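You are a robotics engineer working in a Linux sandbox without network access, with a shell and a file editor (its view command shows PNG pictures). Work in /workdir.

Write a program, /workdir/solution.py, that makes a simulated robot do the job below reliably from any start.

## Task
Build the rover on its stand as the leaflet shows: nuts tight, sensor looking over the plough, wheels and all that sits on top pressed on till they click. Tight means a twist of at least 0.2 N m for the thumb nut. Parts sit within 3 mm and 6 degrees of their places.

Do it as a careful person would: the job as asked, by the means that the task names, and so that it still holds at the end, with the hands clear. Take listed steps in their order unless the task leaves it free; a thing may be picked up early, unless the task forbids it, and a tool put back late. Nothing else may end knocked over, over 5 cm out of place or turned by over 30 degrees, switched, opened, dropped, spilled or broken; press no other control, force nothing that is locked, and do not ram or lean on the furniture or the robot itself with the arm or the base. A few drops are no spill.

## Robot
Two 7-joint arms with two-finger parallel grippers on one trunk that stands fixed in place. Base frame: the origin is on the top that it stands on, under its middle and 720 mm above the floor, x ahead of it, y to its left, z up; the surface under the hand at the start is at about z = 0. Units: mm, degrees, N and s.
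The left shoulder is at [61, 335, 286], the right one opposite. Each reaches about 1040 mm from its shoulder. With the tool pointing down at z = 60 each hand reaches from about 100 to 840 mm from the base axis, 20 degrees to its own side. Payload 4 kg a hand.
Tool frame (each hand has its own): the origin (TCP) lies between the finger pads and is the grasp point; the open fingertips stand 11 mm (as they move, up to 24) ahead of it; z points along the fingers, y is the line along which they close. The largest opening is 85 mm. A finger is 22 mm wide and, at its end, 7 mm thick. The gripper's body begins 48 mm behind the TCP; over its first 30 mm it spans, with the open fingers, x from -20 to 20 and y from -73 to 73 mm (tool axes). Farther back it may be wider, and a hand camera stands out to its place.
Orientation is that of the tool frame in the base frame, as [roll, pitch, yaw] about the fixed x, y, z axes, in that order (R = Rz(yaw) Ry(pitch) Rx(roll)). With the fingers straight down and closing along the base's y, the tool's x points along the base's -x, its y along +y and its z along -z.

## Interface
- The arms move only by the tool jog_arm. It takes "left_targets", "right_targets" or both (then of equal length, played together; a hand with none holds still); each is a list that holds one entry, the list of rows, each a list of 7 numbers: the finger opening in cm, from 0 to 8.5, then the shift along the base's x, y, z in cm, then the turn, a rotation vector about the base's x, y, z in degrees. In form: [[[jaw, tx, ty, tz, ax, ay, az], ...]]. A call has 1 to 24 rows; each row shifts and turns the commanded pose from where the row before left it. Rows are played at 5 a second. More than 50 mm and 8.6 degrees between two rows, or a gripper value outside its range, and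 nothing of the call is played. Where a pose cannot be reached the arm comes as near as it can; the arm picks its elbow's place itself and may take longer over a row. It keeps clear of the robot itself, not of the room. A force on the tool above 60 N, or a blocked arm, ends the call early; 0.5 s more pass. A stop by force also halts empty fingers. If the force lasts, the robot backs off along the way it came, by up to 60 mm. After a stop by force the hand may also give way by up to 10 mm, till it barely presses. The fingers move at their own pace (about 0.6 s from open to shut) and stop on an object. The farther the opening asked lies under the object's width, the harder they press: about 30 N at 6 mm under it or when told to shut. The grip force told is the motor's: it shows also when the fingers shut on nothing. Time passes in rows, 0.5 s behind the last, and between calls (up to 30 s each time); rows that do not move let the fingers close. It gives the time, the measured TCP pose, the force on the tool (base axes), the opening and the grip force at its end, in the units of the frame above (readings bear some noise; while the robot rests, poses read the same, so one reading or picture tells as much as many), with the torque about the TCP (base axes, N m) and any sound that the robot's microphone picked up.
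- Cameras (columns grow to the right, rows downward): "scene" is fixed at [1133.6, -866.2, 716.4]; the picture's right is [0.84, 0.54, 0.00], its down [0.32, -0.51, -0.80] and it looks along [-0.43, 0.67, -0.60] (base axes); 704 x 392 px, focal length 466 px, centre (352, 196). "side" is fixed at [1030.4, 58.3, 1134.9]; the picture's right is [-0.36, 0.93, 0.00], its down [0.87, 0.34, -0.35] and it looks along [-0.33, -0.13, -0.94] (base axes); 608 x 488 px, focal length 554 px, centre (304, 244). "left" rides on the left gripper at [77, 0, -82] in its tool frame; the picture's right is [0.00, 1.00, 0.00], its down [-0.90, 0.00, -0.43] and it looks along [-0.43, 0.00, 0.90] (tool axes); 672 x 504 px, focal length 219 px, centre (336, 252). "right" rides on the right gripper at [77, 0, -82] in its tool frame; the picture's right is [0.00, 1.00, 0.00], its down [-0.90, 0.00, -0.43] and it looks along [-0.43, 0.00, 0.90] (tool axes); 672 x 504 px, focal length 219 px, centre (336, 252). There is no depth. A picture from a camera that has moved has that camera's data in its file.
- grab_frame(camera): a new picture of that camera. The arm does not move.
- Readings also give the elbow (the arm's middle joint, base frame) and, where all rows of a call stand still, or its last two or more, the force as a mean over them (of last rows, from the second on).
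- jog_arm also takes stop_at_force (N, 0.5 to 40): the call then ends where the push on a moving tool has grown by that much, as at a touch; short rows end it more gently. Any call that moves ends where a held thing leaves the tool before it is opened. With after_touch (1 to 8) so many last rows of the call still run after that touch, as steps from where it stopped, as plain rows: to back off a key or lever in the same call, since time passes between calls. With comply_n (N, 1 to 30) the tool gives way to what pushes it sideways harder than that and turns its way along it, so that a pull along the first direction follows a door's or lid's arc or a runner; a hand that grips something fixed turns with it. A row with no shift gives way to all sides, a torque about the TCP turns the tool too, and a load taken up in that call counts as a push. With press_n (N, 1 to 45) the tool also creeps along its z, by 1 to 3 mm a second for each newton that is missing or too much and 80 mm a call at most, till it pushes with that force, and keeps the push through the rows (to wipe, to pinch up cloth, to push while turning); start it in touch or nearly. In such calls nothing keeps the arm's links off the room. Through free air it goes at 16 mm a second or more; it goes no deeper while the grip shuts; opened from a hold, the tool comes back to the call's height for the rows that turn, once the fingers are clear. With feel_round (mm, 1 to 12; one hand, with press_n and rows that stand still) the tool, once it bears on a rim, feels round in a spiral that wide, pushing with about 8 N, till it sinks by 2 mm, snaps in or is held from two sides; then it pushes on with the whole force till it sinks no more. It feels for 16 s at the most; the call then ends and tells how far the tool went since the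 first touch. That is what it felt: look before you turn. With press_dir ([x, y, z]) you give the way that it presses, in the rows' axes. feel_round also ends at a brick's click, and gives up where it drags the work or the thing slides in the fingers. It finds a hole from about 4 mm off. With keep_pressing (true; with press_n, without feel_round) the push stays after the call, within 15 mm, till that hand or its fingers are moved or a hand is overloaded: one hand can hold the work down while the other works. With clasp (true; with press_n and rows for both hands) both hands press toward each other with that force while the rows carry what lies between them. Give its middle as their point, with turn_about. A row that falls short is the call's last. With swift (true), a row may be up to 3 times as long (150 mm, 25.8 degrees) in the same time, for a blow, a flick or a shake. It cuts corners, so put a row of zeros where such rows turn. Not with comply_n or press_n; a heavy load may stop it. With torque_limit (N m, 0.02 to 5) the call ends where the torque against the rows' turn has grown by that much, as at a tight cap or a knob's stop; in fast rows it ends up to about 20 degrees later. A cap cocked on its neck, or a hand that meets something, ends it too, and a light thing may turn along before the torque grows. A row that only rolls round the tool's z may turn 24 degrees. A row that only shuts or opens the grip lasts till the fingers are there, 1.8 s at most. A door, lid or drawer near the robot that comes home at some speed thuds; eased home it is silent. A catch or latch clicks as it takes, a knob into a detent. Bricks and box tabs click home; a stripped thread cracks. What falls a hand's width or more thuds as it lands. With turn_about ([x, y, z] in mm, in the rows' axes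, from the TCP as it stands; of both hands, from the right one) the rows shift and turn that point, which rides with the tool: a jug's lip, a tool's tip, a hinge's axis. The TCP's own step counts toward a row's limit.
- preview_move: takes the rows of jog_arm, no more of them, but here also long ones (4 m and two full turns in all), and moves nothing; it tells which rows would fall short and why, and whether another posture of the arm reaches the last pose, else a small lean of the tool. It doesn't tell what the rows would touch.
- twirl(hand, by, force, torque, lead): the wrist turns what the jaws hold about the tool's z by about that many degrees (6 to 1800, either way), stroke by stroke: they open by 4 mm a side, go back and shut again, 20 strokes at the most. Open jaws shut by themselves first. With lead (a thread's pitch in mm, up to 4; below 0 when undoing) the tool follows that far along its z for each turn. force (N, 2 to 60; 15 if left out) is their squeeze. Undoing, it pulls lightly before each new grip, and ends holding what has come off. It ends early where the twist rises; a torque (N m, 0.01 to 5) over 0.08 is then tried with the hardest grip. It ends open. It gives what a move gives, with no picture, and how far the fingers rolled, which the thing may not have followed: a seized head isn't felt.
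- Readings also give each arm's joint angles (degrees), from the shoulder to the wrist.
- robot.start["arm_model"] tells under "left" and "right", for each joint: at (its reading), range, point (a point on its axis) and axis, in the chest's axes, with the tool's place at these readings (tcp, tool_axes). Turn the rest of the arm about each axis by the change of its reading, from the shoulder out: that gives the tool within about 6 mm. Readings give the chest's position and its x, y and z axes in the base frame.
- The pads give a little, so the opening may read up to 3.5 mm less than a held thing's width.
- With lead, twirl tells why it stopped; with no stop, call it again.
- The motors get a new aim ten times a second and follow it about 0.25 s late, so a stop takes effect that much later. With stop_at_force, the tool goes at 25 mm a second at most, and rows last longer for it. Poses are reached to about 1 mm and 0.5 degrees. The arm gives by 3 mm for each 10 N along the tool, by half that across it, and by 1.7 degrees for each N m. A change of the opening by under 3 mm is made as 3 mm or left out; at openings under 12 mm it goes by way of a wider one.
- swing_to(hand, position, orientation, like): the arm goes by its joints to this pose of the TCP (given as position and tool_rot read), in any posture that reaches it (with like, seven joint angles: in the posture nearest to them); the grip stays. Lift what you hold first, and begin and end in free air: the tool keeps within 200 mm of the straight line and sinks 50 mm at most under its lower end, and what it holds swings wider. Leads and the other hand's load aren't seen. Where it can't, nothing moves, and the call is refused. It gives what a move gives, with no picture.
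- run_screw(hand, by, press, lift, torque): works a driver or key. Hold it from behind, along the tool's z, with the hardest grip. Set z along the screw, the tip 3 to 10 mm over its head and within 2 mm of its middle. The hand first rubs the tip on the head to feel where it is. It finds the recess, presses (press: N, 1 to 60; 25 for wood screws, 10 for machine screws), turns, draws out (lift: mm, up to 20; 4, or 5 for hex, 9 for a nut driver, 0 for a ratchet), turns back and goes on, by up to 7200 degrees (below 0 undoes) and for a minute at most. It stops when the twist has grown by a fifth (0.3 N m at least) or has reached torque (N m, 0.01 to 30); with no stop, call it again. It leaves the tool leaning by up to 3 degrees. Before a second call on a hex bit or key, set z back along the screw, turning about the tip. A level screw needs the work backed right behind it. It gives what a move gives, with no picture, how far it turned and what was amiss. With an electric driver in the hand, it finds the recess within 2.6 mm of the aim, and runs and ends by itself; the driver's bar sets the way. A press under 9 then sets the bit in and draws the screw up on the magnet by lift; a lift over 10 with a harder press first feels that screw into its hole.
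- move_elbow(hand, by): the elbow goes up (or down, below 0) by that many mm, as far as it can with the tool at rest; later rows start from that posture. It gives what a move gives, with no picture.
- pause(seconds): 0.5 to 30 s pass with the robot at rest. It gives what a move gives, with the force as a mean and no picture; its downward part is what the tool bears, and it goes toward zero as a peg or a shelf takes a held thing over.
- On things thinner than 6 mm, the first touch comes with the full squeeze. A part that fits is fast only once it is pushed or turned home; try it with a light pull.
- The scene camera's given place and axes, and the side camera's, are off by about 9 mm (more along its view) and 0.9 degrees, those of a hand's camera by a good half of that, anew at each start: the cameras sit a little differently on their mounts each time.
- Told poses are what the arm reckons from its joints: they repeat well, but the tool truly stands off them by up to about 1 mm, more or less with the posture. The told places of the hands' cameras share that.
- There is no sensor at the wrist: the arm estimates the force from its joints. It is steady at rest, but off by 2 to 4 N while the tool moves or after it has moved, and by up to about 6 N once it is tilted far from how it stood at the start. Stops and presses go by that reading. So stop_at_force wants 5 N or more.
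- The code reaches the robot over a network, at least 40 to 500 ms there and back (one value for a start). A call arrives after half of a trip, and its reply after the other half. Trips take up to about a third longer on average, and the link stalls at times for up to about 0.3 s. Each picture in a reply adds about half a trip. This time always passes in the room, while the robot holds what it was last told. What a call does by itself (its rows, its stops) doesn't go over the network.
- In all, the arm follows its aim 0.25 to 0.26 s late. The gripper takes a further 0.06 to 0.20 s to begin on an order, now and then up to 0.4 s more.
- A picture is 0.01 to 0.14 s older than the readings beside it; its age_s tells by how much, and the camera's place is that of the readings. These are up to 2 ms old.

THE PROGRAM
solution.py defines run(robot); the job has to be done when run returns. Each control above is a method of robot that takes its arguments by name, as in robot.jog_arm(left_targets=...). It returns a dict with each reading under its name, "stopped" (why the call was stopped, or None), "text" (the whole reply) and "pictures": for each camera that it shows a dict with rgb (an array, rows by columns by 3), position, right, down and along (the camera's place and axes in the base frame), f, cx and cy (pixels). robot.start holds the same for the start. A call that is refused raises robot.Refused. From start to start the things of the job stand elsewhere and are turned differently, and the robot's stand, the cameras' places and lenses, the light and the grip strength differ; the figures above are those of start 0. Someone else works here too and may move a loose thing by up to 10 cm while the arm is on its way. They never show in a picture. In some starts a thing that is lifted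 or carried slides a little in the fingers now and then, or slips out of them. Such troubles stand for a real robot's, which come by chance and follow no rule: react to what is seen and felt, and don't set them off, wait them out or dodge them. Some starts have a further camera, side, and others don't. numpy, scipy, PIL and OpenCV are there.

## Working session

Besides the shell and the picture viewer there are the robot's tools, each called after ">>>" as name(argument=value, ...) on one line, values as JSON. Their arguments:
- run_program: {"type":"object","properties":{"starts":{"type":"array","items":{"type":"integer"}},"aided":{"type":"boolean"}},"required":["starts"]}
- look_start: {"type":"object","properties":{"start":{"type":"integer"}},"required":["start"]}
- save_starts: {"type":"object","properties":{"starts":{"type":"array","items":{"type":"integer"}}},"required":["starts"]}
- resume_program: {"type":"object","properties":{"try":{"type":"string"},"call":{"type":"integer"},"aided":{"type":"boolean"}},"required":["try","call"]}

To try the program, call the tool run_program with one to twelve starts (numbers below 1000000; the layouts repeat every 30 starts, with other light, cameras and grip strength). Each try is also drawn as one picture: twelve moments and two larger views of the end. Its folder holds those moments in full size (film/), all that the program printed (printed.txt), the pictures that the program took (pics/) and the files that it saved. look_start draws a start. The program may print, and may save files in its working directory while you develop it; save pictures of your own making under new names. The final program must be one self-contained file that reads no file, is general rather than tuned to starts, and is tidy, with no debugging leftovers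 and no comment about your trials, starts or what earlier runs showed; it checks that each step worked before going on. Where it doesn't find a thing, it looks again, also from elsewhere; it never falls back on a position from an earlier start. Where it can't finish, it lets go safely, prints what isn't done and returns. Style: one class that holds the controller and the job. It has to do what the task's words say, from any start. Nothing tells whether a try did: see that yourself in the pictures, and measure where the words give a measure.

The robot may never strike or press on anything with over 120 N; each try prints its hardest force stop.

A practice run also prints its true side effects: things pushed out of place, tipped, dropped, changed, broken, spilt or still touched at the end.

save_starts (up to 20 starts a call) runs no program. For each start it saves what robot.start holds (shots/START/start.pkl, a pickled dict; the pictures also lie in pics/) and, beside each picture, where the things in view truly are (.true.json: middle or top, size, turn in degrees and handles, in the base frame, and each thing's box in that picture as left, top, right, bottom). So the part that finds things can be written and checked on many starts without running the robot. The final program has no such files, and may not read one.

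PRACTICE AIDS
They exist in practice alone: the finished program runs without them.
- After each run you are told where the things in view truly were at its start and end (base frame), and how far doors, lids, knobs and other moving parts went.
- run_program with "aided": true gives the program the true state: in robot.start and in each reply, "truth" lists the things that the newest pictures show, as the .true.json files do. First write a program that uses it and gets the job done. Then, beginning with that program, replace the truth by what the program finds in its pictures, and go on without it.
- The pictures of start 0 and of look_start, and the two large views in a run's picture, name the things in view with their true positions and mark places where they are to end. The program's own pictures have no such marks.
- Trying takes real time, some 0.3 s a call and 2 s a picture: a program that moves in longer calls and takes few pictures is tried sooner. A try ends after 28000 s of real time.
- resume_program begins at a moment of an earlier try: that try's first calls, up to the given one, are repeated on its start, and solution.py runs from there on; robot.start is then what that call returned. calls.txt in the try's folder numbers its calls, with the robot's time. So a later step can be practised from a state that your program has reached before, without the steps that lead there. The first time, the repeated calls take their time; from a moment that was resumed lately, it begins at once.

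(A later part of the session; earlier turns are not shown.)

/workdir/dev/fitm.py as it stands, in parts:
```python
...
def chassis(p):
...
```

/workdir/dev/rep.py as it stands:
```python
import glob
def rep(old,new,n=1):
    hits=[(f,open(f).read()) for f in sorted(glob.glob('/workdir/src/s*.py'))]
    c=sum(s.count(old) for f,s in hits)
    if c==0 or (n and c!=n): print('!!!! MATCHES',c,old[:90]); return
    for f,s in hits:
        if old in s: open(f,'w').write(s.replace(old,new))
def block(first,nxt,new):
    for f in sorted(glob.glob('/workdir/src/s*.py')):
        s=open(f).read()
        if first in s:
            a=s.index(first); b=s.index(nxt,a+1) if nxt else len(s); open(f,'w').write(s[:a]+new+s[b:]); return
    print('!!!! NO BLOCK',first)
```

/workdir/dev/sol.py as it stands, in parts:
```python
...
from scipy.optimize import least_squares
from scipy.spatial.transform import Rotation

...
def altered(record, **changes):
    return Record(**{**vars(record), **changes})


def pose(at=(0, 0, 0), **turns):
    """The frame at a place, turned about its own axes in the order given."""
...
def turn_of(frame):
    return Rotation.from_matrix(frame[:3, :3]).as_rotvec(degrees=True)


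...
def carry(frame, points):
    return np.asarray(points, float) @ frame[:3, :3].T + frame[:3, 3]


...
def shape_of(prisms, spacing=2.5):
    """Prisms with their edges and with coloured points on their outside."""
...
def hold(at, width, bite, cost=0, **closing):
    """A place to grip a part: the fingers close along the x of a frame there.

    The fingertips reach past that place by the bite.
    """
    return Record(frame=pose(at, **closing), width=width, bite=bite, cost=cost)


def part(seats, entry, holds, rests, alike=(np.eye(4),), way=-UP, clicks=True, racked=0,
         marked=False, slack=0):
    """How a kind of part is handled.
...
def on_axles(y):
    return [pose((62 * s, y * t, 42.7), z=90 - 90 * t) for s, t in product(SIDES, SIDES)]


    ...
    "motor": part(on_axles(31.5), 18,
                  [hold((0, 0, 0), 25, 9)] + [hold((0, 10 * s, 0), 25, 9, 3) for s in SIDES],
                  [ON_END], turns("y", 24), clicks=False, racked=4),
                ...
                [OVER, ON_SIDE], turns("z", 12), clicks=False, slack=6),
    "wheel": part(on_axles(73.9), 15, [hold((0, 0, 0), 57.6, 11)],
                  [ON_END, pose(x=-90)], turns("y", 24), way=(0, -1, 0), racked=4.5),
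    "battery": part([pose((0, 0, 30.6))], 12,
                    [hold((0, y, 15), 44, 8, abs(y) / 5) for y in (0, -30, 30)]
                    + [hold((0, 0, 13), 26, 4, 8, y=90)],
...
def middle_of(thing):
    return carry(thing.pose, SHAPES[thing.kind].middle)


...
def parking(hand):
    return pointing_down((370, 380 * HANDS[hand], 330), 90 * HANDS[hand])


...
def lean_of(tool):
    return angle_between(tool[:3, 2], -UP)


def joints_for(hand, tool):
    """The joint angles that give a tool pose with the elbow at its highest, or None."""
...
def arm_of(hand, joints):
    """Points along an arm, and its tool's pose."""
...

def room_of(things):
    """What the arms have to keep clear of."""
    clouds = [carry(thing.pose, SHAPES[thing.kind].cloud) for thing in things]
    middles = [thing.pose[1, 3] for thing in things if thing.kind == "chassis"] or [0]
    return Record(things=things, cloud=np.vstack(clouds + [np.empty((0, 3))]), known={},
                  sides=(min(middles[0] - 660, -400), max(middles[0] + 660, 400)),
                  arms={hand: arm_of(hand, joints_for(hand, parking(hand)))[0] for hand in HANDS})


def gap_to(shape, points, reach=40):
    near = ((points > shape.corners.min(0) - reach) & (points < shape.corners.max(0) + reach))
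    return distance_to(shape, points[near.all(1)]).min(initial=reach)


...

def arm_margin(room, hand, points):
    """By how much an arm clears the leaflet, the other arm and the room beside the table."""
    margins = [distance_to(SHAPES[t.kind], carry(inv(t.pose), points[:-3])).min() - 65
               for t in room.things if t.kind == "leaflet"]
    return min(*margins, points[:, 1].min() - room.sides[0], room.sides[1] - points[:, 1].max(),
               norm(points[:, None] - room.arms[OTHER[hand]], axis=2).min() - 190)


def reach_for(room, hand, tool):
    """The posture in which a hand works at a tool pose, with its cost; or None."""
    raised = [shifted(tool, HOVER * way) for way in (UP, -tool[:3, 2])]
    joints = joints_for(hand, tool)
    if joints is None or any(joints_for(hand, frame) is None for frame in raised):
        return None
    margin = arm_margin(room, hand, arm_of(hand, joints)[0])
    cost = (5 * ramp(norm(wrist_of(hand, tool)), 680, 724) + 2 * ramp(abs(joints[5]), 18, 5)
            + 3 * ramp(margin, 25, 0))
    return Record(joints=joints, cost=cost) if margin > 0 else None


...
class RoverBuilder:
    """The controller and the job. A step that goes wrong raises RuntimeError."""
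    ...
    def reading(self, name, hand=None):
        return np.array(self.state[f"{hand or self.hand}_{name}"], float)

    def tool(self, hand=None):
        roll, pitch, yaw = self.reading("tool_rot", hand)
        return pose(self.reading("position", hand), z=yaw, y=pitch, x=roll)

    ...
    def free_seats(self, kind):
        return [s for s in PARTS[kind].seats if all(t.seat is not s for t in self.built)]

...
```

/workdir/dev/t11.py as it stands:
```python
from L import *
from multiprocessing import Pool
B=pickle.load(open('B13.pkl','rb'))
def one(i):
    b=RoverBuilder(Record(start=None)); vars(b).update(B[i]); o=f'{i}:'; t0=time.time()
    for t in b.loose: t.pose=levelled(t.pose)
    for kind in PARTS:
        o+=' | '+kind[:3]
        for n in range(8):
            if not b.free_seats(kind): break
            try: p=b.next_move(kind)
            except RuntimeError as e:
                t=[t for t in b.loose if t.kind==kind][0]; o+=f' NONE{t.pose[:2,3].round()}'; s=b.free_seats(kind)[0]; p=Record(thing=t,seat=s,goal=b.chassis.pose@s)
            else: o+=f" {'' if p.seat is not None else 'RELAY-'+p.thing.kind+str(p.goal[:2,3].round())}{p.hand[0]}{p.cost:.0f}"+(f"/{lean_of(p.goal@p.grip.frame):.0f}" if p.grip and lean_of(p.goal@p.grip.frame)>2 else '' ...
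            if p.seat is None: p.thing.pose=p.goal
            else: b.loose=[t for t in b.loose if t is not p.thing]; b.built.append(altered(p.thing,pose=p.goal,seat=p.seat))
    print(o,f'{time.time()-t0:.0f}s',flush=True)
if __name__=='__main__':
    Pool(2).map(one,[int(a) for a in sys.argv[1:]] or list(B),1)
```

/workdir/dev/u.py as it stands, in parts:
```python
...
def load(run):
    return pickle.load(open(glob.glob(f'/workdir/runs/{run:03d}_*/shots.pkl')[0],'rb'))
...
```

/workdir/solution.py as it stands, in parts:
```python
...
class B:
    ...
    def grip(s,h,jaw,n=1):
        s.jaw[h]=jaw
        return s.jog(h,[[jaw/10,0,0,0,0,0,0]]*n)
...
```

```bash
cd /workdir/dev; python - <<'E'
from rep import *
block('def room_of','def gap_to','''def room_of(things):
    """What the arms have to keep clear of."""
    cloud = np.vstack([carry(t.pose, SHAPES[t.kind].cloud) for t in things] + [np.empty((0, 3))])
    middle = sum(t.pose[1, 3] for t in things if t.kind == "chassis")
    return Record(things=things, cloud=cloud, tall=cloud[cloud[:, 2] > 110][::2], known={},
                  sides=(min(middle - 660, -400), max(middle + 660, 400)),
                  arms={hand: arm_of(hand, joints_for(hand, parking(hand)))[0] for hand in HANDS})


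''')
block('def arm_margin','def reach_for','''def arm_margin(room, hand, points):
    """By how much an arm clears tall things, the other arm and the room beside the table."""
    return min(cdist(points[:-2], room.tall).min(initial=999) - 70,
               cdist(points, room.arms[OTHER[hand]]).min() - 190,
               points[:, 1].min() - room.sides[0], room.sides[1] - points[:, 1].max())


''')
rep("from scipy.spatial.transform","from scipy.spatial.distance import cdist\nfrom scipy.spatial.transform")
E
time timeout 560 python t11.py
```

```text
1: | mot l3 r8 r9 r10/12 | cla r4 r4 | nut r0 r1 | whe l6 r6 r7 r8/19 | bat NONE[ 762. -615.] | dec r1 | con l27/45 | plo r14/12 | mas r1 | sen r26/24 15s
0: | mot r1 r2 l3 r13/12 | cla r4 r6/12 | nut r0 r1 | whe r6 r6 r8 r10 | bat NONE[ 625. -567.] | dec r1 | con r13/24 | plo RELAY-plough[608. 190.]l29 r20/24 | mas l2/12 | sen r37/35 22s
2: | mot r2 r2 l3 r13/12 | cla r4 r6 | nut r0 RELAY-nut[420. 111.]r9/24 r2 | whe r5 r6 l6 RELAY-sensor[420. 174.]r5 r10 | bat NONE[ 826. -146.] | dec r1 | con l8/24 | plo r22/24 | mas l2 | sen l18/35 16s
3: | mot l3 r7 r9 r12 | cla r4 l13/24 | nut r0 r1 | whe r6 l6 r6 RELAY-battery[420. 220.]r3/12 r6 | bat NONE[420. 220.] | dec r1 | con l30/45 | plo r11 | mas l3/12 | sen r2 18s
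4: | mot l2 l2 r8 l19/24 | cla l3 l4 | nut l2 RELAY-nut[ 420. -120.]r1 l1 | whe l5 r5 l6 l6 | bat NONE[ 552. -236.] | dec l1 | con l6/12 | plo l12 | mas l2/12 | sen l27/24 20s
5: | mot r1 r2 l3 r17/24 | cla r4 l19/35 | nut r0 r0 | whe l6 r8 r9 NONE[ 867. -271.] | bat NONE[ 762. -552.] | dec r1 | con l8/24 | plo r29/10 | mas l2 | sen l16/35 18s
6: | mot r3 r7 l9/12 l34/35 | cla r4 r15/24 | nut r1 RELAY-nut[420. 150.]l1 r1 | whe r5 r6 r8/19 RELAY-controller[420. 190.]l1 r12 | bat NONE[ 448. -681.] | dec r0 | con r3/12 | plo r12 | mas r1 | sen r2/12 17s
7: | mot l1 r2 r3 l8/12 | cla r4 r7/12 | nut r0 RELAY-nut[420.  10.]r9/24 r1 | whe r5 r5 r6 RELAY-plough[765. 305.]l7/12 l6 | bat NONE[ 555. -536.] | dec r1 | con l5/12 | plo RELAY-plough[412.  10.]l17/12 r14 | mas l1 | sen l9/24 20s
8: | mot r2 l2 r2 r4 | cla r4 l11/24 | nut r0 RELAY-nut[500.   9.]r4/12 r0 | whe l6 r6 r6 r9 | bat NONE[ 327. -481.] | dec NONE[ 758. -302.] | con l5/12 | plo r14 | mas l1 | sen l36/35 19s
9: | mot l3 r8 r10/12 r11 | cla r4 NONE[795. 176.] | nut r0 r1 | whe r6 r6 r6 RELAY-sensor[583.  38.]r4 r8 | bat NONE[ 609. -611.] | dec r1 | con NONE[816.  52.] | plo r26/12 | mas l2/12 | sen r2 21s
10: | mot r2 r2 l3 r15/12 | cla r4 NONE[ 895. -142.] | nut r0 r1 | whe r6 l6 r6 r10 | bat NONE[ 815. -271.] | dec r1 | con NONE[814. 163.] | plo r23/12 | mas l2 | sen RELAY-sensor[423. 128.]l4 r3/12 16s
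11: | mot r1 r2 l3 r23/24 | cla l19/35 NONE[ 719. -230.] | nut r1 RELAY-nut[420. 171.]l18/35 r3 | whe l6 r6 r6 r9 | bat NONE[ 846. -338.] | dec r4/12 | con l9/24 | plo RELAY-plough[505.  25.]l31/12 r21/12 | mas l2/12 | sen l17/35 21s
real	2m0.922s
user	3m39.436s
sys	0m0.371s
```

```bash
cd /workdir/dev; python - <<'E'
from rep import *
rep('''[hold((0, y, 15), 44, 8, abs(y) / 5) for y in (0, -30, 30)]''','''[hold((0, y, 20), 44, bite, abs(y) / 5 + (7 - bite) / 2)
                     for y in (0, -28, 28) for bite in (6, 3.5)]''')
rep('''part(on_axles(73.9), 15, [hold((0, 0, 0), 57.6, 11)],''','''part(on_axles(73.9), 15, [hold((0, 0, 0), 57.6, 11), hold((0, 0, 0), 57.6, 5, 3)],''')
rep('''[hold((0, 0, 0), 25, 9)] + [hold((0, 10 * s, 0), 25, 9, 3) for s in SIDES],''','''[hold((0, y, 0), 25, bite, abs(y) / 3 + 9 - bite)
                   for y in (0, -8, 8) for bite in (9, 5)],''')
E
cat > wrap.py <<'E'


# ======================= development logging (not part of the program)
import pickle, os, sys, time, copy, traceback, resource
np.set_printoptions(precision=1, suppress=True, linewidth=220)
G = Record(n=0, views=[], fits=[], cks=[], b=None, truth=None, t0=time.time())
def dl(A, B):
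    D = inv(A) @ B
    return '[' + ' '.join(f'{x:.1f}' for x in D[:3, 3]) + '|' + ' '.join(f'{x:.1f}' for x in turn_of(D)) + ']'
def dw(A, B):
    return '[' + ' '.join(f'{x:.1f}' for x in (B - A)[:3, 3]) + '|' + ' '.join(f'{x:.1f}' for x in turn_of(B @ inv(A))) + ']'
LOG = open('log.txt', 'w')
def log(*a):
    print(*a, file=LOG, flush=True)
class Proxy:
    def __init__(s, r): s.r = r; s.start = r.start; s.Refused = r.Refused; s.hard = ''
    def __getattr__(s, k):
        def f(**kw):
            try: r = getattr(s.r, k)(**kw)
            except s.Refused as e:
                log('   REFUSED', k, kw, e); raise
            G.n += 1
            if k == 'grab_frame':
                G.truth = r.get('truth'); return r
            h = G.b.hand
            hard = [l for l in r['text'].split('\n') if l.startswith('hardest')]
            if hard and hard[0] != s.hard: s.hard = hard[0]; log('   !!ARM', G.n, k, hard[0])
            if r['stopped'] or r.get('heard') or 'press_n' in kw or k == 'twirl':
                ld = G.b.load; T = pose(r[h + '_position']); T[:3, :3] = Rotation.from_euler('xyz', r[h + '_tool_rot'], degrees=True).as_matrix()
                log(f'   #{G.n} t{r["time_s"]} {k}', {a: v for a, v in kw.items() if a in ('press_n', 'feel_round', 'stop_at_force', 'by')}, 'off', dw(G.goal, T @ ld.frame) if ld and hasattr(G, 'goal') else r[h + '_position'], 'F', r[h + '_force'], 'w', r[h + '_width'], str(r['stopped'])[:48], 'HEARD ' + str(r['heard']) if r.get('heard') else '', r.get('fingers rolled', ''))
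            return r
        return f
_look = RoverBuilder.look
def look(self):
    v = _look(self); v.n = G.n
    G.views.append(dict(n=G.n, hand=self.hand, tool=self.tool(), width=float(self.reading('width')), mount=self.mounts[self.hand], truth=G.truth))
    return v
RoverBuilder.look = look
_fit = fit
def fit(shape, frame, views, freedom, *a, **kw):
    r = _fit(shape, frame, views, freedom, *a, **kw)
    if sys._getframe(1).f_code.co_name in ('measure_seat', 'measure_rover'):
        log(f'     rover #{views[0].n} {r[1]:.2f}', dw(frame, r[0])); G.fits.append(dict(n=views[0].n, kind='chassis', prior=frame, pose=r[0], match=r[1], by='rover', built=copy.deepcopy(G.b.built)))
    return r
_sighting = sighting
def sighting(kind, frame, views, freedom, **kw):
    r = _sighting(kind, frame, views, freedom, **kw); by = sys._getframe(1).f_code.co_name
    if len(views) == 1 and by not in ('search', 'review') and hasattr(views[0], 'n'):
        tr = [np.array(t['centre']) - middle_of(r) for t in G.truth or [] if t['name'].endswith(kind)]
        A = kw.get('axes', np.eye(4))
        m = pose(SHAPES[kind].middle)
        log(f'     {by} #{views[0].n} {kind} {r.match:.2f}', dw(inv(A) @ frame @ m, inv(A) @ r.pose @ m), f'truth{min(tr, key=norm)}' if tr else '')
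        G.fits.append(dict(n=views[0].n, kind=kind, prior=frame, pose=r.pose, match=r.match, by=by, screens=copy.deepcopy(views[0].screens)))
    return r
_next = RoverBuilder.next_move
def next_move(self, kind):
    G.cks.append((G.n, copy.deepcopy({k: v for k, v in vars(self).items() if k not in ('robot', 'state', 'rover')})))
    dump()
    p = _next(self, kind); G.goal = p.goal
    log(f'@{G.n} t{self.state["time_s"]} {kind}: {p.thing.kind} from {p.thing.pose[:3, 3]} to {p.goal[:3, 3]} {p.hand} cost {p.cost:.0f} lean {lean_of(p.thing.pose @ p.grip.frame):.0f}/{lean_of(p.goal @ p.grip.frame):.0f} w{p.grip.width} open {p.take.opening}/{p.put.opening} {"SEAT" if p.seat is not None else "TABLE"}')
    return p
RoverBuilder.next_move = next_move
def dump():
    pickle.dump(dict(views=G.views, fits=G.fits, cks=G.cks), open('log.pkl', 'wb'))
_print = print
def print(*a, **kw):
    if 'file' not in kw: _print('>>>', G.n, *a, file=LOG, flush=True)
    _print(*a, **kw)
def run(robot):
    b = G.b = RoverBuilder(Proxy(robot))
    if robot.start['time_s'] > 0:
        folder, n = open('/workdir/tmp/resume.txt').read().split(); G.n = int(n)
        vars(b).update([c for k, c in pickle.load(open(f'/workdir/runs/{folder}/log.pkl', 'rb'))['cks'] if k == G.n][0])
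        b.rover = shape_of(SHAPES['chassis'].prisms + [altered(p, corners=carry(inv(b.chassis.pose) @ t.pose, p.corners)) for t in b.built for p in SHAPES[t.kind].prisms], 8)
        b.take_stock = lambda: None
    try:
        (globals().get('experiment') or RoverBuilder.build)(b)
    except Exception:
        print(traceback.format_exc())
    dump()
    print('built', len(b.built), 't', b.state['time_s'], 'real', round(time.time() - G.t0), 'cpu', round(time.process_time()), 'MB', resource.getrusage(0).ru_maxrss // 1000)
E
python - <<'E'
from rep import *
rep("return [s for s in PARTS[kind].seats if all(t.seat is not s for t in self.built)]","return [s for s in PARTS[kind].seats if not any(np.allclose(s, t.seat) for t in self.built)]")
E
cat > /workdir/mk.sh <<'E'
#!/bin/bash
cd /workdir; cat src/s*.py "$@" > solution.py; python -c "import solution" ; rm -f log.txt
E
chmod +x ../mk.sh; ../mk.sh dev/wrap.py; python t11.py 8 5; ls ../runs/012_start27/pics | head -4; cat ../runs/012_start27/pics/*.json | head -c 400; head -3 ../runs/013_start0/calls.txt; (for i in $(seq 20); do sleep 15; ps aux --sort=-rss | head -3 | cut -c1-200; done > /tmp/ps.txt 2>&1 &)
```

```text
5: | mot r1 r2 l3 r17/24 | cla r4 l19/35 | nut r0 r0 | whe l6 r8 r9 r13/19 | bat r10/12 | dec r1 | con l8/24 | plo r29/10 | mas l2 | sen l16/35 17s
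8: | mot r2 l2 r2 r4 | cla r4 l11/24 | nut r0 RELAY-nut[500.   9.]r4/12 r0 | whe l6 r6 r6 r9 | bat r8/12 | dec NONE[ 758. -302.] | con l5/12 | plo r14 | mas l1 | sen l36/35 21s
265_left.json
265_left.png
270_left.json
270_left.png
{"position": [592.7, -226.7, 205.0], "right": [-1.0, -0.0007, 0.0075], "down": [-0.0005, 0.9997, 0.0236], "along": [-0.0076, 0.0236, -0.9997], "f": 219.4, "cx": 336.0, "cy": 252.0, "age_s": 0.044}{"position": [536.8, 136.2, 111.3], "right": [-0.777, -0.2606, 0.573], "down": [-0.0587, 0.9364, 0.3462], "along": [-0.6267, 0.2353, -0.7429], "f": 219.4, "cx": 336.0, "cy": 252.0, "age_s": 0.023}{"positi1 2.0 s swing_to
2 18.2 s swing_to
3 18.3 s grab_frame
```

>>> run_program(starts=[8,7], aided=true)

```text
start 8: the program ran to its end; ended at 1272 s after 482 calls; force stops 0; side effects: rover controller is still touched; picture: runs/014_start8/film.png
truly, at the start (base frame, mm): drive motor middle [679.0, -452.0, 16.0], turned -82.0 degrees; drive motor middle [619.0, -459.0, 16.0], turned -82.0 degrees; motor clamp middle [508.0, -493.0, 9.0], turned -91.0 degrees; drive motor middle [615.0, 122.0, 16.0], turned -119.0 degrees; drive motor middle [563.0, 151.0, 16.0], turned -119.0 degrees; motor clamp middle [725.0, 328.0, 9.0], turned -92.0 degrees; rover battery middle [326.0, -479.0, 13.0], turned 119.0 degrees; thumb nut middle [764.0, -553.0, 8.0], turned 52.0 degrees; thumb nut middle [438.0, -250.0, 8.0], turned 94.0 degrees; rover wheel middle [573.0, -316.0, 33.0], turned 96.0 degrees; rover wheel middle [726.0, 29.0, 33.0], turned 111.0 degrees; rover wheel middle [479.0, -327.0, 33.0], turned 96.0 degrees; rover wheel middle [638.0, -4.0, 33.0], turned 111.0 degrees; deck middle [758.0, -301.0, 8.0], turned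 95.0 degrees; controller middle [709.0, 212.0, 12.0], turned 53.0 degrees; plough middle [427.0, 50.0, 20.0], turned -100.0 degrees
truly, at the end (base frame, mm): drive motor middle [529.0, -191.0, 42.0], turned 21.0 degrees; drive motor middle [654.0, -192.0, 42.0], turned -114.0 degrees; motor clamp middle [530.0, -150.0, 54.0], turned -90.0 degrees; drive motor middle [529.0, -108.0, 42.0], turned 154.0 degrees; drive motor middle [654.0, -109.0, 42.0], turned 83.0 degrees; motor clamp middle [654.0, -151.0, 54.0], turned -90.0 degrees; rover battery middle [592.0, -151.0, 43.0], turned 90.0 degrees; thumb nut middle [653.0, -151.0, 70.0], turned 84.0 degrees; thumb nut middle [529.0, -150.0, 70.0], turned 66.0 degrees; rover wheel middle [528.0, -224.0, 42.0], turned 180.0 degrees; rover wheel middle [654.0, -76.0, 42.0], turned 180.0 degrees; rover wheel middle [653.0, -224.0, 42.0], turned -5.0 degrees; rover wheel middle [530.0, -75.0, 42.0], turned 180.0 degrees; deck middle [758.0, -301.0, 8.0], turned 95.0 degrees; controller middle [590.0, -154.0, 73.0], turned -90.0 degrees; plough middle [427.0, 50.0, 20.0], turned -100.0 degrees
deck: no way was found to bring a deck to its seat
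deck: no way was found to bring a deck to its seat
deck: no way was found to bring a deck to its seat
deck: no way was found to bring a deck to its seat
deck: no way was found to bring a deck to its seat
deck: no way was found to bring a deck to its seat
deck: no way was found to bring a deck to its seat
controller: the controller doesn't go into its seat
built 13 t 1271.5 real 1429 cpu 89 MB 387

start 7: the program ran to its end; ended at 1671 s after 661 calls; force stops 0; side effects: rover plough is still touched; picture: runs/014_start7/film.png
truly, at the start (base frame, mm): drive motor middle [718.0, -456.0, 16.0], turned -91.0 degrees; drive motor middle [658.0, -455.0, 16.0], turned -91.0 degrees; motor clamp middle [807.0, -425.0, 9.0], turned -171.0 degrees; drive motor middle [687.0, 99.0, 16.0], turned -91.0 degrees; drive motor middle [627.0, 100.0, 16.0], turned -91.0 degrees; motor clamp middle [539.0, 108.0, 9.0], turned 84.0 degrees; rover battery middle [555.0, -535.0, 13.0], turned -174.0 degrees; thumb nut middle [799.0, -104.0, 8.0], turned 107.0 degrees; thumb nut middle [423.0, -221.0, 8.0], turned -101.0 degrees; rover wheel middle [655.0, -271.0, 33.0], turned 91.0 degrees; rover wheel middle [657.0, 16.0, 33.0], turned 88.0 degrees; rover wheel middle [562.0, -272.0, 33.0], turned 91.0 degrees; rover wheel middle [563.0, 19.0, 33.0], turned 88.0 degrees; deck middle [415.0, -436.0, 8.0], turned -28.0 degrees; controller middle [496.0, 350.0, 12.0], turned 11.0 degrees; plough middle [519.0, -44.0, 17.0], turned 2.0 degrees
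truly, at the end (base frame, mm): drive motor middle [653.0, -191.0, 42.0], turned 146.0 degrees; drive motor middle [529.0, -191.0, 42.0], turned 89.0 degrees; motor clamp middle [653.0, -149.0, 54.0], turned -90.0 degrees; drive motor middle [653.0, -108.0, 42.0], turned 52.0 degrees; drive motor middle [529.0, -109.0, 42.0], turned 178.0 degrees; motor clamp middle [529.0, -150.0, 54.0], turned 90.0 degrees; rover battery middle [591.0, -149.0, 43.0], turned -90.0 degrees; thumb nut middle [653.0, -149.0, 70.0], turned 119.0 degrees; thumb nut middle [529.0, -150.0, 70.0], turned -106.0 degrees; rover wheel middle [653.0, -224.0, 42.0], turned 180.0 degrees; rover wheel middle [529.0, -76.0, 42.0], turned 180.0 degrees; rover wheel middle [529.0, -224.0, 42.0], turned 1.0 degrees; rover wheel middle [653.0, -75.0, 42.0], turned -180.0 degrees; deck middle [591.0, -149.0, 74.0], turned 90.0 degrees; controller middle [591.0, -149.0, 84.0], turned 90.0 degrees; plough middle [700.0, -147.0, 56.0], turned 92.0 degrees
wheel: the wheel isn't where it was
plough: the plough doesn't go into its seat
built 15 t 1670.4 real 1719 cpu 90 MB 358
```

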